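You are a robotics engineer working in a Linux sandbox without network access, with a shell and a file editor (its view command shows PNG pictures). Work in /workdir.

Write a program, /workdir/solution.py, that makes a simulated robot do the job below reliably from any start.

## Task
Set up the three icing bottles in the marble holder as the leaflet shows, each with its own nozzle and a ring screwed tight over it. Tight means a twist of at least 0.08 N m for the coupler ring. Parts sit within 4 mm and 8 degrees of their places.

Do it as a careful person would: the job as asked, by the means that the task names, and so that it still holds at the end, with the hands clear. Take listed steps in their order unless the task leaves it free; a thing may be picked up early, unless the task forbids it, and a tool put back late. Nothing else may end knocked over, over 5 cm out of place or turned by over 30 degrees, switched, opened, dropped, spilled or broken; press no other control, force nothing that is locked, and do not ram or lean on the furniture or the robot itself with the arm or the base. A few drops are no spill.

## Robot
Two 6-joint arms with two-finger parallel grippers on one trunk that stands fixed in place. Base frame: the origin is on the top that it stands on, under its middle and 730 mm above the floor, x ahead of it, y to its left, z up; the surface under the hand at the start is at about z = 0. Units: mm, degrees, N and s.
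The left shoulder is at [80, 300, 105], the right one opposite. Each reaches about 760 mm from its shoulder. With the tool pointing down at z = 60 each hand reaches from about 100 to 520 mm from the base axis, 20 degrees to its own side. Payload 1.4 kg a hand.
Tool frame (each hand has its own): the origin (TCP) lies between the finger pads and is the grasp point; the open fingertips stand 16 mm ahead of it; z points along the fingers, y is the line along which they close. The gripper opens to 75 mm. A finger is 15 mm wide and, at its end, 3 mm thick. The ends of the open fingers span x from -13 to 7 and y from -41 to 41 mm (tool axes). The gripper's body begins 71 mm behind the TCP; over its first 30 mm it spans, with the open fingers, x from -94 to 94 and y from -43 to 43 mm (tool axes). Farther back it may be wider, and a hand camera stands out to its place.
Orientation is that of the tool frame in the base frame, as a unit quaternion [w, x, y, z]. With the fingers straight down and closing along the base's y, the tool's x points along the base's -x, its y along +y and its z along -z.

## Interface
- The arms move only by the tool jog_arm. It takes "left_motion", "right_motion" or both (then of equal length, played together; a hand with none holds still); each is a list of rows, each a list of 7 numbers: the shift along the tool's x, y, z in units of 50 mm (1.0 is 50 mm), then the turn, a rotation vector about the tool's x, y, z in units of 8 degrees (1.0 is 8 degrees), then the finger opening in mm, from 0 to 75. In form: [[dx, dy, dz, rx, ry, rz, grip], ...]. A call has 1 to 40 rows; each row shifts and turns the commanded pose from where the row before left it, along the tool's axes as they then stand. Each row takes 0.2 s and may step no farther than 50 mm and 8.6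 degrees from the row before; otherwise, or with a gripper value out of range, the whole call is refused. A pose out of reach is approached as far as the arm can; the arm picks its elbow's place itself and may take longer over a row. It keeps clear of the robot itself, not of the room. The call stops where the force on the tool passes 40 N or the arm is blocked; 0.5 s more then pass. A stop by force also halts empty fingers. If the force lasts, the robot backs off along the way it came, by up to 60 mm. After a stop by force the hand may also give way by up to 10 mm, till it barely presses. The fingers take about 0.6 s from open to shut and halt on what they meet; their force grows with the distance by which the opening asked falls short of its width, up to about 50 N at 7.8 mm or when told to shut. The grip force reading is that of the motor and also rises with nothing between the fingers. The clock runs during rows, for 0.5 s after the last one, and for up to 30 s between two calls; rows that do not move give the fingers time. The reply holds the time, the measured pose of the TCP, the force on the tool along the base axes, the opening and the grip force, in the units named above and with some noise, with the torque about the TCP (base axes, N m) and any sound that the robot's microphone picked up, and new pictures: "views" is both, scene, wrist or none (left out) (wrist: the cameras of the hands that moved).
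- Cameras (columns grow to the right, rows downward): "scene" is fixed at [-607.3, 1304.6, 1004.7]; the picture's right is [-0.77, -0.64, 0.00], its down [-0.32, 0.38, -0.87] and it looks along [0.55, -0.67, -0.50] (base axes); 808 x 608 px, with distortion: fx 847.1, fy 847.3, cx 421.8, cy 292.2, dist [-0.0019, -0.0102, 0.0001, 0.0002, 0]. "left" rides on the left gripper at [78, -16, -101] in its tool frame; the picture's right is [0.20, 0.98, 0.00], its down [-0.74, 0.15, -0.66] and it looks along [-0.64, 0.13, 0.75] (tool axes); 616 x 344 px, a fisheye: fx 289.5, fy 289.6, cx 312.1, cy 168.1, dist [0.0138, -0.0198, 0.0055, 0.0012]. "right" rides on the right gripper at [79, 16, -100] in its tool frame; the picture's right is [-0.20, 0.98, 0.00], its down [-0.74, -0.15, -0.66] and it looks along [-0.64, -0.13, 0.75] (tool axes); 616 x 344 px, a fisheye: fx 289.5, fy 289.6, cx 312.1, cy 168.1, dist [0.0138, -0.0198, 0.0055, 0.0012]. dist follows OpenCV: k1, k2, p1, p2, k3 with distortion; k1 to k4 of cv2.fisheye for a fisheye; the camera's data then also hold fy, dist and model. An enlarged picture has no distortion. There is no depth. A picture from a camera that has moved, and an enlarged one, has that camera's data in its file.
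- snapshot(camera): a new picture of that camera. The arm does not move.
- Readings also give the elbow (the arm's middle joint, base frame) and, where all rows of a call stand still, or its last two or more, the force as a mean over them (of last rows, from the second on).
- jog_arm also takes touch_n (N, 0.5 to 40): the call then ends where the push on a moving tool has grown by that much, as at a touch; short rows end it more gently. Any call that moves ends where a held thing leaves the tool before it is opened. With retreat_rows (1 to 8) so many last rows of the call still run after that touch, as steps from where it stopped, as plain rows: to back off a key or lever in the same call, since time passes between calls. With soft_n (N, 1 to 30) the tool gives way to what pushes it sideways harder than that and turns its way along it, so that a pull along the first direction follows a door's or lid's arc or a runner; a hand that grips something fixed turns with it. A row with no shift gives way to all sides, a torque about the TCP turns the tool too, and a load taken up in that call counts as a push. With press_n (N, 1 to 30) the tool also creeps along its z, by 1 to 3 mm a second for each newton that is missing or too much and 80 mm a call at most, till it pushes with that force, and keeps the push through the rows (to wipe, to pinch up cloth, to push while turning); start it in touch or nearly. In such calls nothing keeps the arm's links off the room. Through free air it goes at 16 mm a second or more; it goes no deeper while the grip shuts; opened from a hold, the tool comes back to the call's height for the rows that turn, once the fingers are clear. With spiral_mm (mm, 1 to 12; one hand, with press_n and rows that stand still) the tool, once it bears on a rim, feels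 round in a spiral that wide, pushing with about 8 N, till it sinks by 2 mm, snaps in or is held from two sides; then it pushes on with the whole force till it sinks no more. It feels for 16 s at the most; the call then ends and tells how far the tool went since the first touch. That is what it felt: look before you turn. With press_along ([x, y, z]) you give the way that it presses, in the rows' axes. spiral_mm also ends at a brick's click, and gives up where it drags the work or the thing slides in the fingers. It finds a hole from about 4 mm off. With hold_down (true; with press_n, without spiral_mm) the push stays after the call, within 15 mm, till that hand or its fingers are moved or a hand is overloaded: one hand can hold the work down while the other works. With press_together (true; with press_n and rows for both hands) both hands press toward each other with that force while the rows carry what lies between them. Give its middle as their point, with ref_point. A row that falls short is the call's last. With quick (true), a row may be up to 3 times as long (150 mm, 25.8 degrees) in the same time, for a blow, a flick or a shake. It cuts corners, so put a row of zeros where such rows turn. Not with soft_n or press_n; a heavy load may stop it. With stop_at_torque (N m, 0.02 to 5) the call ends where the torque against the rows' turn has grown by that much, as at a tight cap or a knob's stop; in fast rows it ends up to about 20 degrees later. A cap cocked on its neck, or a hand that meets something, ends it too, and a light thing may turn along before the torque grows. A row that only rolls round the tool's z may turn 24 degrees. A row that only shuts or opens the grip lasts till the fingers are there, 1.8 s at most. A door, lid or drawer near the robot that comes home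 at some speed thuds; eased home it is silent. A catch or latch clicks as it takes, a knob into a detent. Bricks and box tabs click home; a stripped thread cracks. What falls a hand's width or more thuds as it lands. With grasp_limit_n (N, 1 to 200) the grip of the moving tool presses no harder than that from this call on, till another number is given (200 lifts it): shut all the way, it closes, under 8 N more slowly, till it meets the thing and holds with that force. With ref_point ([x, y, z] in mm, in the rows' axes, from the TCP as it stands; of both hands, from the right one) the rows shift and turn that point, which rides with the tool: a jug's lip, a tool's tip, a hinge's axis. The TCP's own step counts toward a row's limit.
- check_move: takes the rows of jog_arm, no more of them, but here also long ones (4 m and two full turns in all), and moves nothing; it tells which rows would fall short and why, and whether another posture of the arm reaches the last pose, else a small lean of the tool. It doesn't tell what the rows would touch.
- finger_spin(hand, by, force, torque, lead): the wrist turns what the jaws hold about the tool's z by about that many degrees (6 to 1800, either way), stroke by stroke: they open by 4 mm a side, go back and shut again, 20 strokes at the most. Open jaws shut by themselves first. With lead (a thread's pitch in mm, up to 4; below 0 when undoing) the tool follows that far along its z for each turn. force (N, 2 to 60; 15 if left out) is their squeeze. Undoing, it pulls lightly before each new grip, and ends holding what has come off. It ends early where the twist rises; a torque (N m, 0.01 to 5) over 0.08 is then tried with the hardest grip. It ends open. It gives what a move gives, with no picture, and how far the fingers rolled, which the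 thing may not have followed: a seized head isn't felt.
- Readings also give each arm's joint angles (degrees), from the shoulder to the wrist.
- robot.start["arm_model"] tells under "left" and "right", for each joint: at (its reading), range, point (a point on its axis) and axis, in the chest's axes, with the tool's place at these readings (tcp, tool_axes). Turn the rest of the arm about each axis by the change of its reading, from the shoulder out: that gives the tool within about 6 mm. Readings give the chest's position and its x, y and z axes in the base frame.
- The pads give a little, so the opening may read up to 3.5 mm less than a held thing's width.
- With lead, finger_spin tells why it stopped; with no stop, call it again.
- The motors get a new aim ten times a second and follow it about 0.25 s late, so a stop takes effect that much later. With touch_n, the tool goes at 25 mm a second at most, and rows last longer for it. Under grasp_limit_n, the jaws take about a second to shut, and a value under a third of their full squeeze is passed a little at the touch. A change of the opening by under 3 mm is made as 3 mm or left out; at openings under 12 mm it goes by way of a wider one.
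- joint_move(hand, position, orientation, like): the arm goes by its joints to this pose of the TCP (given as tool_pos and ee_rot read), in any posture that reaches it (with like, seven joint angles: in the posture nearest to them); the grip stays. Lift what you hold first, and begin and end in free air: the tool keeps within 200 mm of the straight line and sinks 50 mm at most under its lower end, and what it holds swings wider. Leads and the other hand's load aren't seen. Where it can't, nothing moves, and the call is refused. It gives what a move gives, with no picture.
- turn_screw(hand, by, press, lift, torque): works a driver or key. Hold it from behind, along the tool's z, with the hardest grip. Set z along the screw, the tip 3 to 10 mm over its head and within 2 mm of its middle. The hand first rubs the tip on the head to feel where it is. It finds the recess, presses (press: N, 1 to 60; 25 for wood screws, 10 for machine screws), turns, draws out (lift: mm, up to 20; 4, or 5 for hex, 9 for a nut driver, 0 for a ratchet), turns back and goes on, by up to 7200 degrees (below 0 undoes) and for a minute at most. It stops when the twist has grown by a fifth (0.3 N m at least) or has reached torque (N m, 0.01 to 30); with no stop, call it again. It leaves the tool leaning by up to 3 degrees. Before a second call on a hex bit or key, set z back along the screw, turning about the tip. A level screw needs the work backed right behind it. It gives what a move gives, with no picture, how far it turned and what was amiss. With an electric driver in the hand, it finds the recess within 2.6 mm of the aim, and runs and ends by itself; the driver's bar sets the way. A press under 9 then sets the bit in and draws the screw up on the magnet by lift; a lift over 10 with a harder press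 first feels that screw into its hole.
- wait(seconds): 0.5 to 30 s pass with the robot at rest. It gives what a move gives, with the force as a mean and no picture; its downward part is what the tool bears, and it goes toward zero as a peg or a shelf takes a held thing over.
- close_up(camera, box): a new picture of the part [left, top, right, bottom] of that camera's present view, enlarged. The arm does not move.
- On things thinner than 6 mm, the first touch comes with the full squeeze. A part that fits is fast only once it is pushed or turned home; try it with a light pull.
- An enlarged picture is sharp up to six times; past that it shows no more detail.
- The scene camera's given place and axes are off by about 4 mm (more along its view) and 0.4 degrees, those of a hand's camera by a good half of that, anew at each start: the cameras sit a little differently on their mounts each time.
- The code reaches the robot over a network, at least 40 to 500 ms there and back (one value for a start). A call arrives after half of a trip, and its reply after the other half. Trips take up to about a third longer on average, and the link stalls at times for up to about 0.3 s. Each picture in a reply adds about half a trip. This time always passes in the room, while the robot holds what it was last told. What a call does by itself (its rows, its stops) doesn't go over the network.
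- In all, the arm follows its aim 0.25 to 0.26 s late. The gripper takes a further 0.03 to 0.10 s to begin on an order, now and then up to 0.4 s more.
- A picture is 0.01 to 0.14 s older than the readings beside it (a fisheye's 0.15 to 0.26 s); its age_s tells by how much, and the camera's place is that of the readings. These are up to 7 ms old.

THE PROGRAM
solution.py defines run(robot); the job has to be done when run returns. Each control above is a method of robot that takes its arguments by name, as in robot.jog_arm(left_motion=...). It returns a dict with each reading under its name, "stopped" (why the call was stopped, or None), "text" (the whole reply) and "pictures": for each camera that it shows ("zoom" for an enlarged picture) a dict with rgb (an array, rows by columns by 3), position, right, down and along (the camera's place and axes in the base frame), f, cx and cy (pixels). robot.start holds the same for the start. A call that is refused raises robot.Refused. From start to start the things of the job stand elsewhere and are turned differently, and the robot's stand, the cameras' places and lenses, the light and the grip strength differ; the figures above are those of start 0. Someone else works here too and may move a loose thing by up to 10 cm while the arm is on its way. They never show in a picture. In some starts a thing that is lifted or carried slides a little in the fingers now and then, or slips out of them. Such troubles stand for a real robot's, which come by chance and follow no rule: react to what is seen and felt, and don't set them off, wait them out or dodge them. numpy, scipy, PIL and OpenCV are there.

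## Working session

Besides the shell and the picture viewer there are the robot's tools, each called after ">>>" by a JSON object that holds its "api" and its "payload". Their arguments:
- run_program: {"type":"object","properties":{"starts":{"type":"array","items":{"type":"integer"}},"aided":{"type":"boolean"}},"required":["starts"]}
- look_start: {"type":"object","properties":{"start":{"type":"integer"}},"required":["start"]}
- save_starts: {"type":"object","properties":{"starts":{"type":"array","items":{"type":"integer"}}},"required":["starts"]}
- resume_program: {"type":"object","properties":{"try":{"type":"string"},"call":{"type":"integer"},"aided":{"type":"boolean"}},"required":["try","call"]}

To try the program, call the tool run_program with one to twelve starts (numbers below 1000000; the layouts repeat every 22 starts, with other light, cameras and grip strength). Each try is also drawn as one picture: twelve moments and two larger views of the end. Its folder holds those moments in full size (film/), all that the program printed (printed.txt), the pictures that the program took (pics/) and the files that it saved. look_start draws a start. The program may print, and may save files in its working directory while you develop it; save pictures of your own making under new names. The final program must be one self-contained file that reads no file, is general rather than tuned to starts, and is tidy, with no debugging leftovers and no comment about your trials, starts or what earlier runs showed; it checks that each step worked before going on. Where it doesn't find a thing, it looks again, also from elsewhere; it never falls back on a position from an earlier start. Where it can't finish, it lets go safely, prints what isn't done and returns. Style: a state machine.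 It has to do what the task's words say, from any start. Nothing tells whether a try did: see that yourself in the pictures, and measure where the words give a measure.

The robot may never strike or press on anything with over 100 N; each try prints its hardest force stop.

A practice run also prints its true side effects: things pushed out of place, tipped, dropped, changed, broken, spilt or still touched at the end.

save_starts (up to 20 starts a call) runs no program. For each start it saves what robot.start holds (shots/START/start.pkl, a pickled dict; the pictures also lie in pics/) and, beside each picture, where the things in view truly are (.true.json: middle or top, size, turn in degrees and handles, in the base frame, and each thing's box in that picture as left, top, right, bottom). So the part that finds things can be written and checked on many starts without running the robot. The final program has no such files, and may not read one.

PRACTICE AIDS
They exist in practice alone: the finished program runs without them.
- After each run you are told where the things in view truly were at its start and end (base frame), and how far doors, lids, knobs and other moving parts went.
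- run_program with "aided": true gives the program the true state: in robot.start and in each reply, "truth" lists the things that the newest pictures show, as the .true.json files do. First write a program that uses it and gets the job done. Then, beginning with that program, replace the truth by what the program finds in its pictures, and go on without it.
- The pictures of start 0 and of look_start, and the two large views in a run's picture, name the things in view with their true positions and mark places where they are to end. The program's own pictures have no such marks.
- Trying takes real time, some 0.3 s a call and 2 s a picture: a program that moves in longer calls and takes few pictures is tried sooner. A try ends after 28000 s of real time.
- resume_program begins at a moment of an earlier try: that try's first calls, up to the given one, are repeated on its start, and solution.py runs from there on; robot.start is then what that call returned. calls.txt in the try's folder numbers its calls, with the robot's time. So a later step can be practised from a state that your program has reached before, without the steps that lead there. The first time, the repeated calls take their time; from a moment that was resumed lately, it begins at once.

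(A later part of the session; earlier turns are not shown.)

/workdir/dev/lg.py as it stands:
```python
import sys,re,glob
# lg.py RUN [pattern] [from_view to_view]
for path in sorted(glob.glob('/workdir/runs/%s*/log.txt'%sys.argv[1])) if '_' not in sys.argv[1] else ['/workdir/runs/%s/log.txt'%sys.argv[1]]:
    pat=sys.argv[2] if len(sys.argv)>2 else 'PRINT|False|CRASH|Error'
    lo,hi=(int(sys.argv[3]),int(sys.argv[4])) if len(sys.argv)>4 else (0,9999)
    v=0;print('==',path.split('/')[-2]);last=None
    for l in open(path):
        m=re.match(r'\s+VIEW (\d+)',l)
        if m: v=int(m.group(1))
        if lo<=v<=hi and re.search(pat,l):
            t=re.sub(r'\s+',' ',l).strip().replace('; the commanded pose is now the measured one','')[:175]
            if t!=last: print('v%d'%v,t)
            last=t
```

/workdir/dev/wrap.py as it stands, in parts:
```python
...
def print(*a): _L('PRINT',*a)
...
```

>>> {"api": "run_program", "payload": {"starts": [45,46,47,48,49,50,51,52,53,54,55,56], "aided": true}}

```text
start 45: the program ran to its end; ended at 889 s after 383 calls; force stops 0; side effects: none; picture: runs/023_start45/film.png
truly, at the start (base frame, mm): marble bottle holder middle [355.0, 266.0, 19.0], turned -76.0 degrees; pink icing bottle middle [309.0, 466.0, 56.0], turned -125.0 degrees; silver star nozzle middle [266.0, -126.0, 21.0], turned 152.0 degrees; yellow icing bottle middle [581.0, 401.0, 56.0], turned -81.0 degrees; black round nozzle middle [421.0, -263.0, 21.0], turned 7.0 degrees; green icing bottle middle [515.0, 141.0, 56.0], turned -154.0 degrees; gold fluted nozzle middle [325.0, 24.0, 21.0], turned -12.0 degrees; coupler ring middle [571.0, -296.0, 9.0], turned -169.0 degrees; coupler ring middle [511.0, -86.0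, 9.0], turned 136.0 degrees; coupler ring middle [441.0, -77.0, 9.0], turned -177.0 degrees; leaflet middle [685.0, 13.0, 133.0], turned -86.0 degrees
truly, at the end (base frame, mm): marble bottle holder middle [355.0, 266.0, 19.0], turned -76.0 degrees; pink icing bottle middle [337.0, 354.0, 66.0], turned -170.0 degrees; silver star nozzle middle [338.0, 355.0, 133.0], turned -140.0 degrees; yellow icing bottle middle [358.0, 267.0, 66.0], turned -80.0 degrees; black round nozzle middle [359.0, 266.0, 133.0], turned 52.0 degrees; green icing bottle middle [379.0, 179.0, 66.0], turned -80.0 degrees; gold fluted nozzle middle [380.0, 179.0, 133.0], turned 15.0 degrees; coupler ring middle [337.0, 354.0, 109.0], turned -50.0 degrees; coupler ring middle [358.0, 267.0, 109.0], turned 176.0 degrees; coupler ring middle [379.0, 179.0, 109.0], turned -153.0 degrees
tight 3 setbacks 0

start 46: the program ran to its end; ended at 905 s after 394 calls; force stops 0; side effects: none; picture: runs/023_start46/film.png
truly, at the start (base frame, mm): marble bottle holder middle [340.0, 176.0, 19.0], turned 130.0 degrees; pink icing bottle middle [581.0, 294.0, 56.0], turned -16.0 degrees; silver star nozzle middle [135.0, -99.0, 21.0], turned -97.0 degrees; yellow icing bottle middle [521.0, 402.0, 56.0], turned 62.0 degrees; black round nozzle middle [247.0, 52.0, 21.0], turned -164.0 degrees; green icing bottle middle [751.0, 213.0, 56.0], turned 179.0 degrees; gold fluted nozzle middle [238.0, -64.0, 21.0], turned 52.0 degrees; coupler ring middle [350.0, 0.0, 9.0], turned 155.0 degrees; coupler ring middle [172.0, -54.0, 9.0], turned 114.0 degrees; coupler ring middle [350.0, -139.0, 9.0], turned 63.0 degrees; leaflet middle [506.0, -208.0, 133.0], turned -136.0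 degrees
truly, at the end (base frame, mm): marble bottle holder middle [340.0, 176.0, 19.0], turned 130.0 degrees; pink icing bottle middle [395.0, 104.0, 66.0], turned -53.0 degrees; silver star nozzle middle [395.0, 104.0, 133.0], turned -42.0 degrees; yellow icing bottle middle [337.0, 173.0, 66.0], turned 37.0 degrees; black round nozzle middle [337.0, 173.0, 133.0], turned -126.0 degrees; green icing bottle middle [278.0, 242.0, 66.0], turned 127.0 degrees; gold fluted nozzle middle [279.0, 241.0, 133.0], turned 93.0 degrees; coupler ring middle [395.0, 104.0, 109.0], turned 23.0 degrees; coupler ring middle [337.0, 173.0, 109.0], turned 158.0 degrees; coupler ring middle [278.0, 242.0, 109.0], turned 97.0 degrees; leaflet middle [506.0, -208.0, 133.0], turned -136.0 degrees
tight 3 setbacks 0

start 47: the program ran to its end; ended at 877 s after 381 calls; force stops 0; side effects: none; picture: runs/023_start47/film.png
truly, at the start (base frame, mm): marble bottle holder middle [298.0, 51.0, 19.0], turned -43.0 degrees; pink icing bottle middle [641.0, 208.0, 56.0], turned -136.0 degrees; silver star nozzle middle [128.0, 72.0, 21.0], turned -74.0 degrees; yellow icing bottle middle [434.0, 219.0, 56.0], turned 139.0 degrees; black round nozzle middle [182.0, 45.0, 21.0], turned -53.0 degrees; green icing bottle middle [476.0, 113.0, 56.0], turned 131.0 degrees; gold fluted nozzle middle [331.0, -150.0, 21.0], turned 138.0 degrees; coupler ring middle [88.0, -39.0, 9.0], turned 179.0 degrees; coupler ring middle [229.0, -133.0, 9.0], turned -119.0 degrees; coupler ring middle [244.0, -57.0, 9.0], turned -132.0 degrees; leaflet middle [602.0, -66.0, 133.0], turned -142.0 degrees
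truly, at the end (base frame, mm): marble bottle holder middle [298.0, 51.0, 19.0], turned -43.0 degrees; pink icing bottle middle [235.0, 116.0, 66.0], turned -136.0 degrees; silver star nozzle middle [235.0, 115.0, 133.0], turned -51.0 degrees; yellow icing bottle middle [301.0, 54.0, 66.0], turned 134.0 degrees; black round nozzle middle [301.0, 54.0, 133.0], turned -44.0 degrees; green icing bottle middle [367.0, -7.0, 66.0], turned 134.0 degrees; gold fluted nozzle middle [367.0, -7.0, 133.0], turned 180.0 degrees; coupler ring middle [235.0, 116.0, 109.0], turned 90.0 degrees; coupler ring middle [367.0, -7.0, 109.0], turned -122.0 degrees; coupler ring middle [301.0, 54.0, 109.0], turned -121.0 degrees
tight 3 setbacks 0

start 48: the program ran to its end; ended at 1272 s after 574 calls; force stops 0; side effects: none; picture: runs/023_start48/film.png
truly, at the start (base frame, mm): marble bottle holder middle [381.0, 84.0, 19.0], turned -42.0 degrees; pink icing bottle middle [646.0, 405.0, 56.0], turned 148.0 degrees; silver star nozzle middle [410.0, -65.0, 21.0], turned 36.0 degrees; yellow icing bottle middle [704.0, 217.0, 56.0], turned -84.0 degrees; black round nozzle middle [442.0, 230.0, 21.0], turned 47.0 degrees; green icing bottle middle [610.0, 310.0, 56.0], turned -151.0 degrees; gold fluted nozzle middle [313.0, -81.0, 21.0], turned 2.0 degrees; coupler ring middle [486.0, 167.0, 9.0], turned 106.0 degrees; coupler ring middle [147.0, -200.0, 9.0], turned -38.0 degrees; coupler ring middle [251.0, 78.0, 9.0], turned -13.0 degrees; leaflet middle [630.0, -102.0, 133.0], turned -122.0 degrees
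truly, at the end (base frame, mm): marble bottle holder middle [381.0, 84.0, 19.0], turned -42.0 degrees; pink icing bottle middle [316.0, 147.0, 66.0], turned 135.0 degrees; silver star nozzle middle [317.0, 147.0, 133.0], turned 59.0 degrees; yellow icing bottle middle [383.0, 87.0, 66.0], turned -135.0 degrees; black round nozzle middle [383.0, 87.0, 133.0], turned -85.0 degrees; green icing bottle middle [450.0, 27.0, 66.0], turned 135.0 degrees; gold fluted nozzle middle [450.0, 27.0, 133.0], turned 29.0 degrees; coupler ring middle [450.0, 27.0, 109.0], turned 89.0 degrees; coupler ring middle [383.0, 87.0, 109.0], turned -30.0 degrees; coupler ring middle [316.0, 147.0, 109.0], turned 59.0 degrees
tight 3 setbacks 0

start 49: the program ran to its end; ended at 893 s after 401 calls; force stops 0; side effects: none; picture: runs/023_start49/film.png
truly, at the start (base frame, mm): marble bottle holder middle [310.0, 210.0, 19.0], turned 158.0 degrees; pink icing bottle middle [279.0, 363.0, 56.0], turned -111.0 degrees; silver star nozzle middle [383.0, -265.0, 21.0], turned -4.0 degrees; yellow icing bottle middle [488.0, 417.0, 56.0], turned -160.0 degrees; black round nozzle middle [515.0, -99.0, 21.0], turned 165.0 degrees; green icing bottle middle [256.0, 532.0, 56.0], turned 137.0 degrees; gold fluted nozzle middle [420.0, 40.0, 21.0], turned 155.0 degrees; coupler ring middle [407.0, -154.0, 9.0], turned 162.0 degrees; coupler ring middle [448.0, -24.0, 9.0], turned -89.0 degrees; coupler ring middle [248.0, 60.0, 9.0], turned -41.0 degrees; leaflet middle [723.0, 3.0, 133.0], turned -77.0 degrees
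truly, at the end (base frame, mm): marble bottle holder middle [310.0, 210.0, 19.0], turned 158.0 degrees; pink icing bottle middle [392.0, 172.0, 66.0], turned -116.0 degrees; silver star nozzle middle [392.0, 172.0, 133.0], turned 45.0 degrees; yellow icing bottle middle [309.0, 207.0, 66.0], turned 154.0 degrees; black round nozzle middle [309.0, 207.0, 133.0], turned -130.0 degrees; green icing bottle middle [226.0, 241.0, 66.0], turned 64.0 degrees; gold fluted nozzle middle [225.0, 241.0, 133.0], turned 159.0 degrees; coupler ring middle [226.0, 241.0, 109.0], turned -160.0 degrees; coupler ring middle [309.0, 207.0, 109.0], turned -70.0 degrees; coupler ring middle [392.0, 172.0, 109.0], turned -12.0 degrees
tight 3 setbacks 0

start 50: the program ran to its end; ended at 823 s after 349 calls; force stops 0; side effects: none; picture: runs/023_start50/film.png
truly, at the start (base frame, mm): marble bottle holder middle [360.0, 174.0, 19.0], turned 71.0 degrees; pink icing bottle middle [422.0, 494.0, 56.0], turned -145.0 degrees; silver star nozzle middle [426.0, -131.0, 21.0], turned -148.0 degrees; yellow icing bottle middle [380.0, 397.0, 56.0], turned 157.0 degrees; black round nozzle middle [483.0, 102.0, 21.0], turned -41.0 degrees; green icing bottle middle [558.0, 351.0, 56.0], turned -57.0 degrees; gold fluted nozzle middle [339.0, -242.0, 21.0], turned -177.0 degrees; coupler ring middle [360.0, -42.0, 9.0], turned -3.0 degrees; coupler ring middle [456.0, -195.0, 9.0], turned -36.0 degrees; coupler ring middle [304.0, -86.0, 9.0], turned -164.0 degrees; leaflet middle [741.0, 81.0, 133.0], turned -93.0 degrees
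truly, at the end (base frame, mm): marble bottle holder middle [360.0, 174.0, 19.0], turned 71.0 degrees; pink icing bottle middle [326.0, 90.0, 66.0], turned 157.0 degrees; silver star nozzle middle [326.0, 90.0, 133.0], turned -131.0 degrees; yellow icing bottle middle [356.0, 175.0, 66.0], turned 158.0 degrees; black round nozzle middle [356.0, 175.0, 133.0], turned -9.0 degrees; green icing bottle middle [386.0, 260.0, 66.0], turned -113.0 degrees; gold fluted nozzle middle [386.0, 260.0, 133.0], turned -120.0 degrees; coupler ring middle [326.0, 90.0, 109.0], turned 7.0 degrees; coupler ring middle [356.0, 175.0, 109.0], turned 8.0 degrees; coupler ring middle [386.0, 260.0, 109.0], turned -113.0 degrees
tight 3 setbacks 0

start 51: the program ran to its end; ended at 861 s after 366 calls; force stops 0; side effects: none; picture: runs/023_start51/film.png
truly, at the start (base frame, mm): marble bottle holder middle [441.0, 92.0, 19.0], turned -132.0 degrees; pink icing bottle middle [402.0, 232.0, 56.0], turned -5.0 degrees; silver star nozzle middle [336.0, 267.0, 21.0], turned -11.0 degrees; yellow icing bottle middle [622.0, 105.0, 56.0], turned -83.0 degrees; black round nozzle middle [442.0, -51.0, 21.0], turned -56.0 degrees; green icing bottle middle [559.0, 363.0, 56.0], turned 83.0 degrees; gold fluted nozzle middle [259.0, -31.0, 21.0], turned 136.0 degrees; coupler ring middle [324.0, -50.0, 9.0], turned 150.0 degrees; coupler ring middle [288.0, -248.0, 9.0], turned -153.0 degrees; coupler ring middle [172.0, 3.0, 9.0], turned 3.0 degrees; leaflet middle [731.0, -33.0, 133.0], turned -136.0 degrees
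truly, at the end (base frame, mm): marble bottle holder middle [441.0, 92.0, 19.0], turned -132.0 degrees; pink icing bottle middle [504.0, 157.0, 66.0], turned -45.0 degrees; silver star nozzle middle [504.0, 157.0, 133.0], turned -22.0 degrees; yellow icing bottle middle [444.0, 90.0, 66.0], turned -135.0 degrees; black round nozzle middle [444.0, 90.0, 133.0], turned -62.0 degrees; green icing bottle middle [384.0, 23.0, 66.0], turned 45.0 degrees; gold fluted nozzle middle [384.0, 23.0, 133.0], turned 127.0 degrees; coupler ring middle [384.0, 23.0, 109.0], turned 149.0 degrees; coupler ring middle [444.0, 90.0, 109.0], turned -120.0 degrees; coupler ring middle [504.0, 157.0, 109.0], turned 61.0 degrees
tight 3 setbacks 0

start 52: the program ran to its end; ended at 1003 s after 438 calls; force stops 0; side effects: none; picture: runs/023_start52/film.png
truly, at the start (base frame, mm): marble bottle holder middle [496.0, 223.0, 19.0], turned -164.0 degrees; pink icing bottle middle [418.0, 522.0, 56.0], turned 54.0 degrees; silver star nozzle middle [474.0, -76.0, 21.0], turned -23.0 degrees; yellow icing bottle middle [622.0, 481.0, 56.0], turned -36.0 degrees; black round nozzle middle [509.0, -261.0, 21.0], turned 47.0 degrees; green icing bottle middle [292.0, 386.0, 56.0], turned -152.0 degrees; gold fluted nozzle middle [375.0, -182.0, 21.0], turned -150.0 degrees; coupler ring middle [371.0, 86.0, 9.0], turned 132.0 degrees; coupler ring middle [485.0, 98.0, 9.0], turned 39.0 degrees; coupler ring middle [448.0, -140.0, 9.0], turned 43.0 degrees
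truly, at the end (base frame, mm): marble bottle holder middle [496.0, 223.0, 19.0], turned -164.0 degrees; pink icing bottle middle [583.0, 245.0, 66.0], turned 13.0 degrees; silver star nozzle middle [583.0, 245.0, 133.0], turned 18.0 degrees; yellow icing bottle middle [497.0, 219.0, 66.0], turned -77.0 degrees; black round nozzle middle [497.0, 220.0, 133.0], turned 128.0 degrees; green icing bottle middle [411.0, 194.0, 66.0], turned -167.0 degrees; gold fluted nozzle middle [410.0, 194.0, 133.0], turned -107.0 degrees; coupler ring middle [497.0, 219.0, 109.0], turned 163.0 degrees; coupler ring middle [583.0, 245.0, 109.0], turned 43.0 degrees; coupler ring middle [411.0, 194.0, 109.0], turned 73.0 degrees
tight 3 setbacks 0

start 53: the program ran to its end; ended at 984 s after 418 calls; force stops 0; side effects: none; picture: runs/023_start53/film.png
truly, at the start (base frame, mm): marble bottle holder middle [269.0, 141.0, 19.0], turned 152.0 degrees; pink icing bottle middle [307.0, 590.0, 56.0], turned 104.0 degrees; silver star nozzle middle [387.0, -167.0, 21.0], turned 76.0 degrees; yellow icing bottle middle [358.0, 333.0, 56.0], turned 105.0 degrees; black round nozzle middle [467.0, 90.0, 21.0], turned -10.0 degrees; green icing bottle middle [440.0, 415.0, 56.0], turned -85.0 degrees; gold fluted nozzle middle [495.0, -14.0, 21.0], turned -90.0 degrees; coupler ring middle [275.0, -53.0, 9.0], turned -171.0 degrees; coupler ring middle [381.0, -36.0, 9.0], turned 30.0 degrees; coupler ring middle [498.0, 174.0, 9.0], turned -13.0 degrees; leaflet middle [725.0, 236.0, 133.0], turned -101.0 degrees
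truly, at the end (base frame, mm): marble bottle holder middle [269.0, 141.0, 19.0], turned 152.0 degrees; pink icing bottle middle [346.0, 95.0, 66.0], turned 58.0 degrees; silver star nozzle middle [346.0, 95.0, 133.0], turned 93.0 degrees; yellow icing bottle middle [267.0, 138.0, 66.0], turned 148.0 degrees; black round nozzle middle [267.0, 138.0, 133.0], turned -13.0 degrees; green icing bottle middle [188.0, 180.0, 66.0], turned -122.0 degrees; gold fluted nozzle middle [188.0, 180.0, 133.0], turned -140.0 degrees; coupler ring middle [188.0, 180.0, 109.0], turned 65.0 degrees; coupler ring middle [346.0, 95.0, 109.0], turned 43.0 degrees; coupler ring middle [267.0, 138.0, 109.0], turned -47.0 degrees
tight 3 setbacks 0

start 54: the program ran to its end; ended at 944 s after 406 calls; force stops 0; side effects: none; picture: runs/023_start54/film.png
truly, at the start (base frame, mm): marble bottle holder middle [456.0, -180.0, 19.0], turned 49.0 degrees; pink icing bottle middle [739.0, -38.0, 56.0], turned 123.0 degrees; silver star nozzle middle [256.0, -16.0, 21.0], turned -28.0 degrees; yellow icing bottle middle [720.0, -322.0, 56.0], turned -112.0 degrees; black round nozzle middle [156.0, -45.0, 21.0], turned -99.0 degrees; green icing bottle middle [506.0, 16.0, 56.0], turned 113.0 degrees; gold fluted nozzle middle [238.0, -234.0, 21.0], turned -131.0 degrees; coupler ring middle [164.0, -110.0, 9.0], turned 42.0 degrees; coupler ring middle [359.0, 12.0, 9.0], turned -49.0 degrees; coupler ring middle [-2.0, -117.0, 9.0], turned 143.0 degrees; leaflet middle [400.0, -451.0, 133.0], turned 177.0 degrees
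truly, at the end (base frame, mm): marble bottle holder middle [456.0, -179.0, 19.0], turned 49.0 degrees; pink icing bottle middle [395.0, -245.0, 66.0], turned 136.0 degrees; silver star nozzle middle [395.0, -245.0, 133.0], turned -84.0 degrees; yellow icing bottle middle [453.0, -177.0, 66.0], turned -44.0 degrees; black round nozzle middle [453.0, -177.0, 133.0], turned -153.0 degrees; green icing bottle middle [512.0, -110.0, 66.0], turned 139.0 degrees; gold fluted nozzle middle [511.0, -109.0, 133.0], turned -126.0 degrees; coupler ring middle [453.0, -177.0, 109.0], turned 7.0 degrees; coupler ring middle [512.0, -110.0, 109.0], turned -70.0 degrees; coupler ring middle [395.0, -245.0, 109.0], turned -12.0 degrees; leaflet middle [400.0, -451.0, 133.0], turned 177.0 degrees
tight 3 setbacks 0

start 55: the program ran to its end; ended at 793 s after 367 calls; force stops 0; side effects: none; picture: runs/023_start55/film.png
truly, at the start (base frame, mm): marble bottle holder middle [376.0, 125.0, 19.0], turned -135.0 degrees; pink icing bottle middle [447.0, 329.0, 56.0], turned 51.0 degrees; silver star nozzle middle [326.0, -128.0, 21.0], turned -128.0 degrees; yellow icing bottle middle [533.0, 138.0, 56.0], turned -112.0 degrees; black round nozzle middle [194.0, -37.0, 21.0], turned -13.0 degrees; green icing bottle middle [500.0, 44.0, 56.0], turned 29.0 degrees; gold fluted nozzle middle [113.0, -115.0, 21.0], turned -28.0 degrees; coupler ring middle [320.0, 218.0, 9.0], turned 180.0 degrees; coupler ring middle [378.0, -14.0, 9.0], turned 133.0 degrees; coupler ring middle [438.0, -44.0, 9.0], turned 41.0 degrees; leaflet middle [614.0, -159.0, 133.0], turned -142.0 degrees
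truly, at the end (base frame, mm): marble bottle holder middle [376.0, 125.0, 19.0], turned -135.0 degrees; pink icing bottle middle [442.0, 185.0, 66.0], turned 41.0 degrees; silver star nozzle middle [442.0, 186.0, 133.0], turned -82.0 degrees; yellow icing bottle middle [379.0, 122.0, 66.0], turned -138.0 degrees; black round nozzle middle [378.0, 122.0, 133.0], turned 28.0 degrees; green icing bottle middle [315.0, 58.0, 66.0], turned 42.0 degrees; gold fluted nozzle middle [315.0, 58.0, 133.0], turned 25.0 degrees; coupler ring middle [442.0, 185.0, 109.0], turned 162.0 degrees; coupler ring middle [315.0, 58.0, 109.0], turned 102.0 degrees; coupler ring middle [379.0, 122.0, 109.0], turned 27.0 degrees
tight 3 setbacks 0

start 56: the program ran to its end; ended at 1030 s after 431 calls; force stops 0; side effects: none; picture: runs/023_start56/film.png
truly, at the start (base frame, mm): marble bottle holder middle [335.0, 163.0, 19.0], turned 7.0 degrees; pink icing bottle middle [400.0, 421.0, 56.0], turned 1.0 degrees; silver star nozzle middle [463.0, 58.0, 21.0], turned 42.0 degrees; yellow icing bottle middle [126.0, 501.0, 56.0], turned 43.0 degrees; black round nozzle middle [413.0, -119.0, 21.0], turned -17.0 degrees; green icing bottle middle [440.0, 323.0, 56.0], turned -149.0 degrees; gold fluted nozzle middle [465.0, -106.0, 21.0], turned -167.0 degrees; coupler ring middle [468.0, -189.0, 9.0], turned 87.0 degrees; coupler ring middle [384.0, 42.0, 9.0], turned -112.0 degrees; leaflet middle [660.0, 210.0, 133.0], turned -89.0 degrees
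truly, at the end (base frame, mm): marble bottle holder middle [335.0, 163.0, 19.0], turned 7.0 degrees; pink icing bottle middle [245.0, 155.0, 66.0], turned -85.0 degrees; silver star nozzle middle [244.0, 155.0, 133.0], turned 20.0 degrees; yellow icing bottle middle [334.0, 167.0, 66.0], turned 4.0 degrees; black round nozzle middle [334.0, 167.0, 133.0], turned -52.0 degrees; green icing bottle middle [423.0, 179.0, 66.0], turned -176.0 degrees; gold fluted nozzle middle [424.0, 179.0, 133.0], turned 170.0 degrees; coupler ring middle [245.0, 155.0, 109.0], turned 140.0 degrees; coupler ring middle [423.0, 179.0, 109.0], turned -101.0 degrees; coupler ring middle [334.0, 167.0, 109.0], turned 79.0 degrees
tight 3 setbacks 0
```

```bash
cd /workdir/dev && python lg.py 023 'PRINT|CRASH|Error' | cut -c1-170
```

```text
== 023_start45
== 023_start46
== 023_start47
== 023_start48
v22 PRINT Setback in carry: the left arm was stopped: stopped in row 5 (left hand): the held thing left the tool
v28 PRINT Setback in carry: the left arm was stopped: stopped in row 4 (left hand): the held thing left the tool
== 023_start49
v47 PRINT Setback in approach: the black nozzle is not where it was
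== 023_start50
== 023_start51
== 023_start52
== 023_start53
v15 PRINT Setback in grasp: the left arm was stopped: stopped in row 6 (left hand): the held thing left the tool
v24 PRINT Setback in carry: the left arm was stopped: stopped in row 5 (left hand): the held thing left the tool
== 023_start54
v75 PRINT Setback in carry: the right arm was stopped: stopped in row 16 (right hand): the held thing left the tool
== 023_start55
== 023_start56
v48 PRINT Setback in carry: the left arm was stopped: stopped in row 10 (left hand): the held thing left the tool
v54 PRINT Setback in insert: the right arm does not reach its place
```

```bash
cd /workdir/dev && python lg.py 023_start56 'STATE|PRINT|nozzle H' 48 62 | cut -c1-150
```

```text
== 023_start56
v48 OBS black nozzle H True m1.00 s0.74 p1.00 z0.5 d142 [5.2 4.8 0.4] y0 lean 1/1
v48 STATE carry call 136 cpu 42 black nozzle left tilt 30 w25 cost 0.4 -> yellow [337. 172.6 112.3]
v48 PRINT Setback in carry: the left arm was stopped: stopped in row 10 (left hand): the held thing left the tool
v48 STATE recover call 137 cpu 42
v48 STATE search call 141 cpu 42
v50 STATE choose call 147 cpu 46
v50 STATE approach call 147 cpu 46 black nozzle right tilt 90 w25 cost 5.7 -> yellow [336.6 172.6 112.3]
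v52 STATE grasp call 159 cpu 48
v53 OBS black nozzle H True m0.86 s0.83 p1.00 z1.6 d134 [ 4. 6.7 -1.8] y0 lean 97/103
v53 STATE carry call 162 cpu 48 black nozzle right tilt 90 w25 cost 5.7 -> yellow [336.6 172.6 112.3]
v54 OBS black nozzle H True m0.57 s0.91 p0.48 z4.0 d132 [2.7 0.6 3.3] y0 lean 21/37
v54 STATE insert call 164 cpu 49
v54 PRINT Setback in insert: the right arm does not reach its place
v54 STATE recover call 164 cpu 49
v55 STATE search call 168 cpu 52
v55 STATE choose call 168 cpu 52
v55 STATE replan call 168 cpu 52
v55 STATE carry call 168 cpu 54 black nozzle right tilt 123 w23 cost 14.7 -> None [327.7 -58.5 14. ]
v56 OBS black nozzle H True m0.93 s0.86 p0.09 z0.1 d132 [ 4.3 4.3 -1.3] y0 lean 102/102
v56 STATE insert call 170 cpu 55
v57 OBS black nozzle H True m0.97 s0.86 p0.12 z0.2 d132 [ 4.4 3.7 -1.4] y0 lean 102/102
v57 STATE release call 173 cpu 55
v57 STATE search call 175 cpu 55
v58 STATE choose call 177 cpu 56
v58 STATE approach call 177 cpu 56 black nozzle right tilt 90 w25 cost 5.6 -> yellow [336.7 172.6 112.3]
v60 STATE grasp call 184 cpu 57
v61 OBS black nozzle H True m0.91 s0.79 p1.00 z1.7 d136 [ 6.4 2.9 -2. ] y0 lean 97/102
v61 STATE carry call 187 cpu 57 black nozzle right tilt 90 w25 cost 5.6 -> yellow [336.7 172.6 112.3]
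v62 OBS black nozzle H True m0.86 s0.84 p1.00 z1.6 d136 [4.9 6.4 3.6] y0 lean 1/7
v62 STATE insert call 189 cpu 58
```

>>> {"api": "run_program", "payload": {"starts": [57,58,59,60,61,62,63,64,65,66,67,68], "aided": true}}

```text
start 57: the program ran to its end; ended at 977 s after 399 calls; force stops 0; side effects: none; picture: runs/024_start57/film.png
truly, at the start (base frame, mm): marble bottle holder middle [483.0, -17.0, 19.0], turned -145.0 degrees; pink icing bottle middle [629.0, 173.0, 56.0], turned -57.0 degrees; silver star nozzle middle [197.0, -57.0, 21.0], turned -167.0 degrees; yellow icing bottle middle [544.0, 395.0, 56.0], turned -110.0 degrees; black round nozzle middle [271.0, -47.0, 21.0], turned 46.0 degrees; green icing bottle middle [463.0, 168.0, 56.0], turned 117.0 degrees; gold fluted nozzle middle [446.0, 95.0, 21.0], turned -67.0 degrees; coupler ring middle [138.0, -29.0, 9.0], turned -21.0 degrees; coupler ring middle [150.0, -145.0, 9.0], turned 179.0 degrees; coupler ring middle [351.0, 199.0, 9.0], turned 51.0 degrees; leaflet middle [661.0, -141.0, 133.0], turned -139.0 degrees
truly, at the end (base frame, mm): marble bottle holder middle [483.0, -17.0, 19.0], turned -145.0 degrees; pink icing bottle middle [559.0, 32.0, 66.0], turned -58.0 degrees; silver star nozzle middle [559.0, 32.0, 133.0], turned -135.0 degrees; yellow icing bottle middle [486.0, -20.0, 66.0], turned -148.0 degrees; black round nozzle middle [486.0, -20.0, 133.0], turned 28.0 degrees; green icing bottle middle [412.0, -72.0, 66.0], turned 32.0 degrees; gold fluted nozzle middle [412.0, -72.0, 133.0], turned -75.0 degrees; coupler ring middle [559.0, 32.0, 109.0], turned 28.0 degrees; coupler ring middle [412.0, -72.0, 109.0], turned -178.0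 degrees; coupler ring middle [486.0, -20.0, 109.0], turned 32.0 degrees
tight 3 setbacks 0

start 58: the program ran to its end; ended at 919 s after 366 calls; force stops 0; side effects: none; picture: runs/024_start58/film.png
truly, at the start (base frame, mm): marble bottle holder middle [351.0, 239.0, 19.0], turned 40.0 degrees; pink icing bottle middle [574.0, 475.0, 56.0], turned 162.0 degrees; silver star nozzle middle [107.0, 12.0, 21.0], turned 23.0 degrees; yellow icing bottle middle [421.0, 142.0, 56.0], turned -136.0 degrees; black round nozzle middle [313.0, -120.0, 21.0], turned 136.0 degrees; green icing bottle middle [701.0, 448.0, 56.0], turned 49.0 degrees; gold fluted nozzle middle [227.0, -29.0, 21.0], turned 163.0 degrees; coupler ring middle [185.0, 108.0, 9.0], turned 109.0 degrees; coupler ring middle [268.0, -196.0, 9.0], turned 145.0 degrees; coupler ring middle [456.0, 94.0, 9.0], turned 43.0 degrees; leaflet middle [594.0, -119.0, 133.0], turned -140.0 degrees
truly, at the end (base frame, mm): marble bottle holder middle [351.0, 239.0, 19.0], turned 40.0 degrees; pink icing bottle middle [280.0, 184.0, 66.0], turned 127.0 degrees; silver star nozzle middle [280.0, 184.0, 133.0], turned 131.0 degrees; yellow icing bottle middle [349.0, 243.0, 66.0], turned -143.0 degrees; black round nozzle middle [349.0, 243.0, 133.0], turned -169.0 degrees; green icing bottle middle [418.0, 301.0, 66.0], turned 37.0 degrees; gold fluted nozzle middle [418.0, 301.0, 133.0], turned -160.0 degrees; coupler ring middle [349.0, 243.0, 109.0], turned 156.0 degrees; coupler ring middle [280.0, 184.0, 109.0], turned 172.0 degrees; coupler ring middle [418.0, 301.0, 109.0], turned 67.0 degrees
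tight 3 setbacks 0

start 59: the program ran to its end; ended at 1193 s after 524 calls; force stops 0; side effects: none; picture: runs/024_start59/film.png
truly, at the start (base frame, mm): marble bottle holder middle [566.0, -25.0, 19.0], turned 7.0 degrees; pink icing bottle middle [627.0, 218.0, 56.0], turned 120.0 degrees; silver star nozzle middle [92.0, 63.0, 21.0], turned 127.0 degrees; yellow icing bottle middle [764.0, 201.0, 56.0], turned 30.0 degrees; black round nozzle middle [330.0, 127.0, 21.0], turned -8.0 degrees; green icing bottle middle [759.0, 17.0, 56.0], turned -122.0 degrees; gold fluted nozzle middle [214.0, 77.0, 21.0], turned -139.0 degrees; coupler ring middle [510.0, 277.0, 9.0], turned 7.0 degrees; coupler ring middle [375.0, -72.0, 9.0], turned 12.0 degrees; coupler ring middle [393.0, 92.0, 9.0], turned -4.0 degrees; leaflet middle [628.0, -276.0, 133.0], turned -160.0 degrees
truly, at the end (base frame, mm): marble bottle holder middle [566.0, -25.0, 19.0], turned 7.0 degrees; pink icing bottle middle [476.0, -33.0, 66.0], turned 4.0 degrees; silver star nozzle middle [476.0, -32.0, 133.0], turned 22.0 degrees; yellow icing bottle middle [566.0, -21.0, 66.0], turned 4.0 degrees; black round nozzle middle [566.0, -21.0, 133.0], turned -44.0 degrees; green icing bottle middle [655.0, -10.0, 66.0], turned -175.0 degrees; gold fluted nozzle middle [655.0, -11.0, 133.0], turned -161.0 degrees; coupler ring middle [476.0, -33.0, 109.0], turned -25.0 degrees; coupler ring middle [655.0, -10.0, 109.0], turned 18.0 degrees; coupler ring middle [566.0, -21.0, 109.0], turned -56.0 degrees
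tight 3 setbacks 0

start 60: the program ran to its end; ended at 851 s after 368 calls; force stops 0; side effects: none; picture: runs/024_start60/film.png
truly, at the start (base frame, mm): marble bottle holder middle [396.0, 218.0, 19.0], turned 178.0 degrees; pink icing bottle middle [330.0, 338.0, 56.0], turned -50.0 degrees; silver star nozzle middle [197.0, -131.0, 21.0], turned -175.0 degrees; yellow icing bottle middle [418.0, 330.0, 56.0], turned 169.0 degrees; black round nozzle middle [398.0, -230.0, 21.0], turned 91.0 degrees; green icing bottle middle [515.0, 398.0, 56.0], turned 68.0 degrees; gold fluted nozzle middle [494.0, 58.0, 21.0], turned -90.0 degrees; coupler ring middle [363.0, 69.0, 9.0], turned -176.0 degrees; coupler ring middle [222.0, -8.0, 9.0], turned 96.0 degrees; coupler ring middle [285.0, 48.0, 9.0], turned -27.0 degrees; leaflet middle [696.0, 208.0, 133.0], turned -91.0 degrees
truly, at the end (base frame, mm): marble bottle holder middle [396.0, 218.0, 19.0], turned 178.0 degrees; pink icing bottle middle [486.0, 210.0, 66.0], turned -95.0 degrees; silver star nozzle middle [486.0, 210.0, 133.0], turned -117.0 degrees; yellow icing bottle middle [396.0, 214.0, 66.0], turned 175.0 degrees; black round nozzle middle [396.0, 214.0, 133.0], turned 125.0 degrees; green icing bottle middle [306.0, 217.0, 66.0], turned 85.0 degrees; gold fluted nozzle middle [306.0, 217.0, 133.0], turned -82.0 degrees; coupler ring middle [486.0, 210.0, 109.0], turned -156.0 degrees; coupler ring middle [306.0, 217.0, 109.0], turned 144.0 degrees; coupler ring middle [396.0, 214.0, 109.0], turned -6.0 degrees
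tight 3 setbacks 0

start 61: the program ran to its end; ended at 907 s after 375 calls; force stops 0; side effects: none; picture: runs/024_start61/film.png
truly, at the start (base frame, mm): marble bottle holder middle [357.0, 174.0, 19.0], turned -6.0 degrees; pink icing bottle middle [519.0, 267.0, 56.0], turned 6.0 degrees; silver star nozzle middle [272.0, -49.0, 21.0], turned 100.0 degrees; yellow icing bottle middle [670.0, 201.0, 56.0], turned -107.0 degrees; black round nozzle middle [21.0, -117.0, 21.0], turned -48.0 degrees; green icing bottle middle [653.0, 419.0, 56.0], turned -132.0 degrees; gold fluted nozzle middle [171.0, -93.0, 21.0], turned -10.0 degrees; coupler ring middle [213.0, -343.0, 9.0], turned 106.0 degrees; coupler ring middle [334.0, -85.0, 9.0], turned 152.0 degrees; coupler ring middle [154.0, -191.0, 9.0], turned -108.0 degrees; leaflet middle [583.0, -97.0, 133.0], turned -132.0 degrees
truly, at the end (base frame, mm): marble bottle holder middle [357.0, 174.0, 19.0], turned -6.0 degrees; pink icing bottle middle [268.0, 188.0, 66.0], turned -9.0 degrees; silver star nozzle middle [268.0, 188.0, 133.0], turned 136.0 degrees; yellow icing bottle middle [357.0, 178.0, 66.0], turned -98.0 degrees; black round nozzle middle [357.0, 178.0, 133.0], turned 61.0 degrees; green icing bottle middle [447.0, 168.0, 66.0], turned 170.0 degrees; gold fluted nozzle middle [446.0, 168.0, 133.0], turned 38.0 degrees; coupler ring middle [268.0, 188.0, 109.0], turned -160.0 degrees; coupler ring middle [447.0, 168.0, 109.0], turned -175.0 degrees; coupler ring middle [357.0, 178.0, 109.0], turned -69.0 degrees
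tight 3 setbacks 0

start 62: the program ran to its end; ended at 876 s after 388 calls; force stops 0; side effects: none; picture: runs/024_start62/film.png
truly, at the start (base frame, mm): marble bottle holder middle [377.0, 233.0, 19.0], turned -98.0 degrees; pink icing bottle middle [263.0, 477.0, 56.0], turned 165.0 degrees; silver star nozzle middle [441.0, -236.0, 21.0], turned 164.0 degrees; yellow icing bottle middle [507.0, 515.0, 56.0], turned 135.0 degrees; black round nozzle middle [400.0, 41.0, 21.0], turned 11.0 degrees; green icing bottle middle [488.0, 189.0, 56.0], turned -163.0 degrees; gold fluted nozzle middle [526.0, -170.0, 21.0], turned -151.0 degrees; coupler ring middle [223.0, 9.0, 9.0], turned 7.0 degrees; coupler ring middle [357.0, -49.0, 9.0], turned -170.0 degrees; coupler ring middle [533.0, 43.0, 9.0], turned 118.0 degrees; leaflet middle [708.0, 315.0, 133.0], turned -95.0 degrees
truly, at the end (base frame, mm): marble bottle holder middle [378.0, 233.0, 19.0], turned -98.0 degrees; pink icing bottle middle [394.0, 322.0, 66.0], turned 79.0 degrees; silver star nozzle middle [394.0, 322.0, 133.0], turned -134.0 degrees; yellow icing bottle middle [381.0, 233.0, 66.0], turned 79.0 degrees; black round nozzle middle [381.0, 233.0, 133.0], turned 49.0 degrees; green icing bottle middle [369.0, 144.0, 66.0], turned 169.0 degrees; gold fluted nozzle middle [370.0, 144.0, 133.0], turned -127.0 degrees; coupler ring middle [394.0, 322.0, 109.0], turned 80.0 degrees; coupler ring middle [369.0, 144.0, 109.0], turned -131.0 degrees; coupler ring middle [381.0, 233.0, 109.0], turned 138.0 degrees
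tight 3 setbacks 0

start 63: the program ran to its end; ended at 916 s after 386 calls; force stops 0; side effects: none; picture: runs/024_start63/film.png
truly, at the start (base frame, mm): marble bottle holder middle [513.0, 95.0, 19.0], turned 45.0 degrees; pink icing bottle middle [489.0, 358.0, 56.0], turned -101.0 degrees; silver star nozzle middle [289.0, -114.0, 21.0], turned -80.0 degrees; yellow icing bottle middle [535.0, 258.0, 56.0], turned -5.0 degrees; black round nozzle middle [379.0, 201.0, 21.0], turned 97.0 degrees; green icing bottle middle [784.0, 366.0, 56.0], turned -8.0 degrees; gold fluted nozzle middle [254.0, -178.0, 21.0], turned 99.0 degrees; coupler ring middle [239.0, -59.0, 9.0], turned -74.0 degrees; coupler ring middle [143.0, -140.0, 9.0], turned -8.0 degrees; coupler ring middle [232.0, 66.0, 9.0], turned -77.0 degrees; leaflet middle [610.0, -102.0, 133.0], turned -139.0 degrees
truly, at the end (base frame, mm): marble bottle holder middle [513.0, 95.0, 19.0], turned 45.0 degrees; pink icing bottle middle [446.0, 34.0, 66.0], turned -138.0 degrees; silver star nozzle middle [446.0, 35.0, 133.0], turned -57.0 degrees; yellow icing bottle middle [510.0, 98.0, 66.0], turned -48.0 degrees; black round nozzle middle [510.0, 99.0, 133.0], turned 75.0 degrees; green icing bottle middle [573.0, 162.0, 66.0], turned -48.0 degrees; gold fluted nozzle middle [574.0, 161.0, 133.0], turned 140.0 degrees; coupler ring middle [573.0, 162.0, 109.0], turned -34.0 degrees; coupler ring middle [510.0, 98.0, 109.0], turned 40.0 degrees; coupler ring middle [446.0, 34.0, 109.0], turned -63.0 degrees
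tight 3 setbacks 0

start 64: the program ran to its end; ended at 2889 s after 846 calls; force stops 0; side effects: none; picture: runs/024_start64/film.png
truly, at the start (base frame, mm): marble bottle holder middle [327.0, 210.0, 19.0], turned -60.0 degrees; pink icing bottle middle [479.0, 433.0, 56.0], turned 22.0 degrees; silver star nozzle middle [404.0, -227.0, 21.0], turned -40.0 degrees; yellow icing bottle middle [408.0, 577.0, 56.0], turned -72.0 degrees; black round nozzle middle [397.0, 34.0, 21.0], turned 91.0 degrees; green icing bottle middle [384.0, 655.0, 56.0], turned -95.0 degrees; gold fluted nozzle middle [512.0, -174.0, 21.0], turned 128.0 degrees; coupler ring middle [440.0, -54.0, 9.0], turned 126.0 degrees; coupler ring middle [521.0, -18.0, 9.0], turned -21.0 degrees; coupler ring middle [260.0, 1.0, 9.0], turned 112.0 degrees
truly, at the end (base frame, mm): marble bottle holder middle [327.0, 210.0, 19.0], turned -60.0 degrees; pink icing bottle middle [479.0, 433.0, 56.0], turned 22.0 degrees; silver star nozzle middle [404.0, -227.0, 21.0], turned -40.0 degrees; yellow icing bottle middle [408.0, 577.0, 56.0], turned -72.0 degrees; black round nozzle middle [397.0, 34.0, 21.0], turned 91.0 degrees; green icing bottle middle [419.0, 657.0, 27.0], turned -56.0 degrees; gold fluted nozzle middle [512.0, -174.0, 21.0], turned 128.0 degrees; coupler ring middle [440.0, -54.0, 9.0], turned 126.0 degrees; coupler ring middle [521.0, -18.0, 9.0], turned -21.0 degrees; coupler ring middle [260.0, 1.0, 9.0], turned 112.0 degrees
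solution.py:486: RuntimeWarning: Mean of empty slice.
  self.shown, self.count, self.contrast = clear.mean(), len(edges), edges[:, 5]
  ret = ret.dtype.type(ret / rcount)
tight 0 setbacks 16

start 65: the program ran to its end; ended at 1048 s after 434 calls; force stops 0; side effects: none; picture: runs/024_start65/film.png
truly, at the start (base frame, mm): marble bottle holder middle [412.0, -24.0, 19.0], turned -179.0 degrees; pink icing bottle middle [657.0, -99.0, 56.0], turned -100.0 degrees; silver star nozzle middle [293.0, 124.0, 21.0], turned 156.0 degrees; yellow icing bottle middle [783.0, -98.0, 56.0], turned 81.0 degrees; black round nozzle middle [382.0, 127.0, 21.0], turned 22.0 degrees; green icing bottle middle [492.0, -155.0, 56.0], turned -78.0 degrees; gold fluted nozzle middle [224.0, -130.0, 21.0], turned -153.0 degrees; coupler ring middle [177.0, 159.0, 9.0], turned 108.0 degrees; coupler ring middle [316.0, -160.0, 9.0], turned 7.0 degrees; coupler ring middle [68.0, -159.0, 9.0], turned 169.0 degrees; leaflet middle [529.0, -326.0, 133.0], turned -172.0 degrees
truly, at the end (base frame, mm): marble bottle holder middle [412.0, -24.0, 19.0], turned -179.0 degrees; pink icing bottle middle [502.0, -26.0, 66.0], turned -92.0 degrees; silver star nozzle middle [503.0, -27.0, 133.0], turned 119.0 degrees; yellow icing bottle middle [412.0, -28.0, 66.0], turned 88.0 degrees; black round nozzle middle [412.0, -28.0, 133.0], turned 5.0 degrees; green icing bottle middle [322.0, -30.0, 66.0], turned -92.0 degrees; gold fluted nozzle middle [323.0, -30.0, 133.0], turned -153.0 degrees; coupler ring middle [502.0, -26.0, 109.0], turned 57.0 degrees; coupler ring middle [412.0, -28.0, 109.0], turned 13.0 degrees; coupler ring middle [322.0,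 -30.0, 109.0], turned -151.0 degrees; leaflet middle [529.0, -326.0, 133.0], turned -172.0 degrees
tight 3 setbacks 0

start 66: the program ran to its end; ended at 841 s after 348 calls; force stops 0; side effects: none; picture: runs/024_start66/film.png
truly, at the start (base frame, mm): marble bottle holder middle [402.0, 199.0, 19.0], turned 83.0 degrees; pink icing bottle middle [437.0, 427.0, 56.0], turned 89.0 degrees; silver star nozzle middle [179.0, 89.0, 21.0], turned -159.0 degrees; yellow icing bottle middle [308.0, 479.0, 56.0], turned 177.0 degrees; black round nozzle middle [360.0, -147.0, 21.0], turned 172.0 degrees; green icing bottle middle [519.0, 168.0, 56.0], turned -110.0 degrees; gold fluted nozzle middle [352.0, -212.0, 21.0], turned -168.0 degrees; coupler ring middle [537.0, 255.0, 9.0], turned 123.0 degrees; coupler ring middle [593.0, -68.0, 9.0], turned 19.0 degrees; coupler ring middle [312.0, -2.0, 9.0], turned -138.0 degrees; leaflet middle [737.0, 292.0, 133.0], turned -89.0 degrees
truly, at the end (base frame, mm): marble bottle holder middle [402.0, 199.0, 19.0], turned 83.0 degrees; pink icing bottle middle [387.0, 110.0, 66.0], turned 80.0 degrees; silver star nozzle middle [387.0, 110.0, 133.0], turned -123.0 degrees; yellow icing bottle middle [398.0, 199.0, 66.0], turned 170.0 degrees; black round nozzle middle [398.0, 199.0, 133.0], turned -160.0 degrees; green icing bottle middle [409.0, 289.0, 66.0], turned -100.0 degrees; gold fluted nozzle middle [409.0, 289.0, 133.0], turned -111.0 degrees; coupler ring middle [398.0, 199.0, 109.0], turned 64.0 degrees; coupler ring middle [409.0, 289.0, 109.0], turned 49.0 degrees; coupler ring middle [387.0, 110.0, 109.0], turned -115.0 degrees
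tight 3 setbacks 0

start 67: the program ran to its end; ended at 1132 s after 443 calls; force stops 0; side effects: none; picture: runs/024_start67/film.png
truly, at the start (base frame, mm): marble bottle holder middle [355.0, 266.0, 19.0], turned -76.0 degrees; pink icing bottle middle [309.0, 466.0, 56.0], turned -125.0 degrees; silver star nozzle middle [266.0, -126.0, 21.0], turned 152.0 degrees; yellow icing bottle middle [581.0, 401.0, 56.0], turned -81.0 degrees; black round nozzle middle [421.0, -263.0, 21.0], turned 7.0 degrees; green icing bottle middle [515.0, 141.0, 56.0], turned -154.0 degrees; gold fluted nozzle middle [325.0, 24.0, 21.0], turned -12.0 degrees; coupler ring middle [571.0, -296.0, 9.0], turned -169.0 degrees; coupler ring middle [511.0, -86.0, 9.0], turned 136.0 degrees; coupler ring middle [441.0, -77.0, 9.0], turned -177.0 degrees; leaflet middle [685.0, 13.0, 133.0], turned -86.0 degrees
truly, at the end (base frame, mm): marble bottle holder middle [355.0, 266.0, 19.0], turned -76.0 degrees; pink icing bottle middle [337.0, 354.0, 66.0], turned -170.0 degrees; silver star nozzle middle [337.0, 355.0, 133.0], turned -130.0 degrees; yellow icing bottle middle [358.0, 267.0, 66.0], turned -80.0 degrees; black round nozzle middle [359.0, 267.0, 133.0], turned 54.0 degrees; green icing bottle middle [379.0, 179.0, 66.0], turned -170.0 degrees; gold fluted nozzle middle [380.0, 179.0, 133.0], turned 12.0 degrees; coupler ring middle [337.0, 354.0, 109.0], turned -65.0 degrees; coupler ring middle [358.0, 267.0, 109.0], turned 175.0 degrees; coupler ring middle [379.0, 179.0, 109.0], turned -154.0 degrees
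tight 3 setbacks 0

start 68: the program ran to its end; ended at 924 s after 371 calls; force stops 0; side effects: none; picture: runs/024_start68/film.png
truly, at the start (base frame, mm): marble bottle holder middle [340.0, 176.0, 19.0], turned 130.0 degrees; pink icing bottle middle [581.0, 294.0, 56.0], turned -16.0 degrees; silver star nozzle middle [135.0, -99.0, 21.0], turned -97.0 degrees; yellow icing bottle middle [521.0, 402.0, 56.0], turned 62.0 degrees; black round nozzle middle [247.0, 52.0, 21.0], turned -164.0 degrees; green icing bottle middle [751.0, 213.0, 56.0], turned 179.0 degrees; gold fluted nozzle middle [238.0, -64.0, 21.0], turned 52.0 degrees; coupler ring middle [350.0, 0.0, 9.0], turned 155.0 degrees; coupler ring middle [172.0, -54.0, 9.0], turned 114.0 degrees; coupler ring middle [350.0, -139.0, 9.0], turned 63.0 degrees; leaflet middle [506.0, -208.0, 133.0], turned -136.0 degrees
truly, at the end (base frame, mm): marble bottle holder middle [340.0, 176.0, 19.0], turned 130.0 degrees; pink icing bottle middle [395.0, 104.0, 66.0], turned -53.0 degrees; silver star nozzle middle [395.0, 104.0, 133.0], turned -47.0 degrees; yellow icing bottle middle [337.0, 173.0, 66.0], turned 37.0 degrees; black round nozzle middle [336.0, 173.0, 133.0], turned -136.0 degrees; green icing bottle middle [278.0, 242.0, 66.0], turned 127.0 degrees; gold fluted nozzle middle [278.0, 242.0, 133.0], turned 84.0 degrees; coupler ring middle [337.0, 173.0, 109.0], turned 172.0 degrees; coupler ring middle [395.0, 104.0, 109.0], turned 142.0 degrees; coupler ring middle [278.0, 242.0, 109.0], turned 97.0 degrees; leaflet middle [506.0, -208.0, 133.0], turned -136.0 degrees
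tight 3 setbacks 0
```

```bash
cd /workdir/dev && python lg.py 024 'PRINT|CRASH|Error' | cut -c1-150 | uniq -f1 | head -60; python lg.py 024_start64 'STATE|PRINT|green' 12 34 | cut -c1-150
```

```text
== 024_start57
== 024_start58
v22 PRINT Setback in carry: the left arm was stopped: stopped in row 16 (left hand): the held thing left the tool
== 024_start59
== 024_start60
== 024_start61
v76 PRINT Setback in approach: the ring is not where it was
== 024_start62
v41 PRINT Setback in grasp: the right arm was stopped: stopped in row 6 (right hand): the held thing left the tool
v63 PRINT Setback in approach: the ring is not where it was
== 024_start63
== 024_start64
v18 PRINT Setback in carry: the left arm was stopped: stopped in row 7 (left hand): the held thing left the tool
v50 PRINT Setback in search: not found: green bottle
v498 PRINT Not done, pink: the bottle is not in the holder, its nozzle is not on, its ring is not on
v498 PRINT Not done, yellow: the bottle is not in the holder, its nozzle is not on, its ring is not on
v498 PRINT Not done, green: the bottle is not in the holder, its nozzle is not on, its ring is not on
== 024_start65
== 024_start66
== 024_start67
v101 PRINT Setback in approach: the ring is not where it was
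== 024_start68
v67 PRINT Setback in approach: the ring is not where it was
== 024_start64
v12 OBS green bottle T True m0.57 s0.84 p0.93 z0.8 d815 [-9.1 6.3 -0. ] y-1 lean 0/0
v13 OBS green bottle T True m0.77 s0.84 p0.99 z0.9 d786 [-9.4 6.8 -0. ] y-1 lean 0/0
v13 STATE search call 22 cpu 13
v15 STATE choose call 28 cpu 15
v15 STATE approach call 28 cpu 15 green bottle left tilt 20 w42 cost 0.3 -> green [374.9 140.4 9.7]
v16 OBS green bottle T True m0.95 s0.93 p1.00 z1.5 d253 [-10.8 7.5 -0. ] y-0 lean 0/0
v17 OBS green bottle T True m0.87 s0.90 p1.00 z1.0 d208 [-10.8 7.6 -0. ] y-0 lean 0/0
v17 STATE grasp call 38 cpu 15
v18 OBS green bottle H True m0.94 s0.87 p1.00 z0.9 d182 [-9.9 8.4 0.6] y1 lean 1/1
v18 STATE carry call 41 cpu 16 green bottle left tilt 20 w42 cost 0.3 -> green [374.9 140.4 9.7]
v18 PRINT Setback in carry: the left arm was stopped: stopped in row 7 (left hand): the held thing left the tool
v18 STATE recover call 42 cpu 16
v18 STATE search call 45 cpu 16
```

```bash
cd /workdir/dev && export OMP_NUM_THREADS=1 && rm -f ../out/a.png && python show.py 024_start64 19 20 21 29 30 31 && python - <<'EOF'
import pickle
for i in (19,20,21,29,30,31,100):
    d=pickle.load(open(f'/workdir/runs/024_start64/views/{i:03d}.pkl','rb'))
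    print(i,[t for t in d['truth'] if 'green' in t['name']])
EOF
```

```text
19 [{'name': 'green icing bottle', 'centre': [419.0, 657.0, 27.0], 'size': [42.0, 42.0, 112.0], 'yaw': -56.0, 'tilt': 90, 'foot_top_z': [-3.0, 57.0]}]
20 [{'name': 'green icing bottle', 'centre': [419.0, 657.0, 27.0], 'size': [42.0, 42.0, 112.0], 'yaw': -56.0, 'tilt': 90, 'foot_top_z': [-3.0, 57.0]}]
21 [{'name': 'green icing bottle', 'centre': [419.0, 657.0, 27.0], 'size': [42.0, 42.0, 112.0], 'yaw': -56.0, 'tilt': 90, 'foot_top_z': [-3.0, 57.0]}]
29 [{'name': 'green icing bottle', 'centre': [419.0, 657.0, 27.0], 'size': [42.0, 42.0, 112.0], 'yaw': -56.0, 'tilt': 90, 'foot_top_z': [-3.0, 57.0]}]
30 [{'name': 'green icing bottle', 'centre': [419.0, 657.0, 27.0], 'size': [42.0, 42.0, 112.0], 'yaw': -56.0, 'tilt': 90, 'foot_top_z': [-3.0, 57.0]}]
31 [{'name': 'green icing bottle', 'centre': [419.0, 657.0, 27.0], 'size': [42.0, 42.0, 112.0], 'yaw': -56.0, 'tilt': 90, 'foot_top_z': [-3.0, 57.0]}]
100 [{'name': 'green icing bottle', 'centre': [419.0, 657.0, 27.0], 'size': [42.0, 42.0, 112.0], 'yaw': -56.0, 'tilt': 90, 'foot_top_z': [-3.0, 57.0]}]
```

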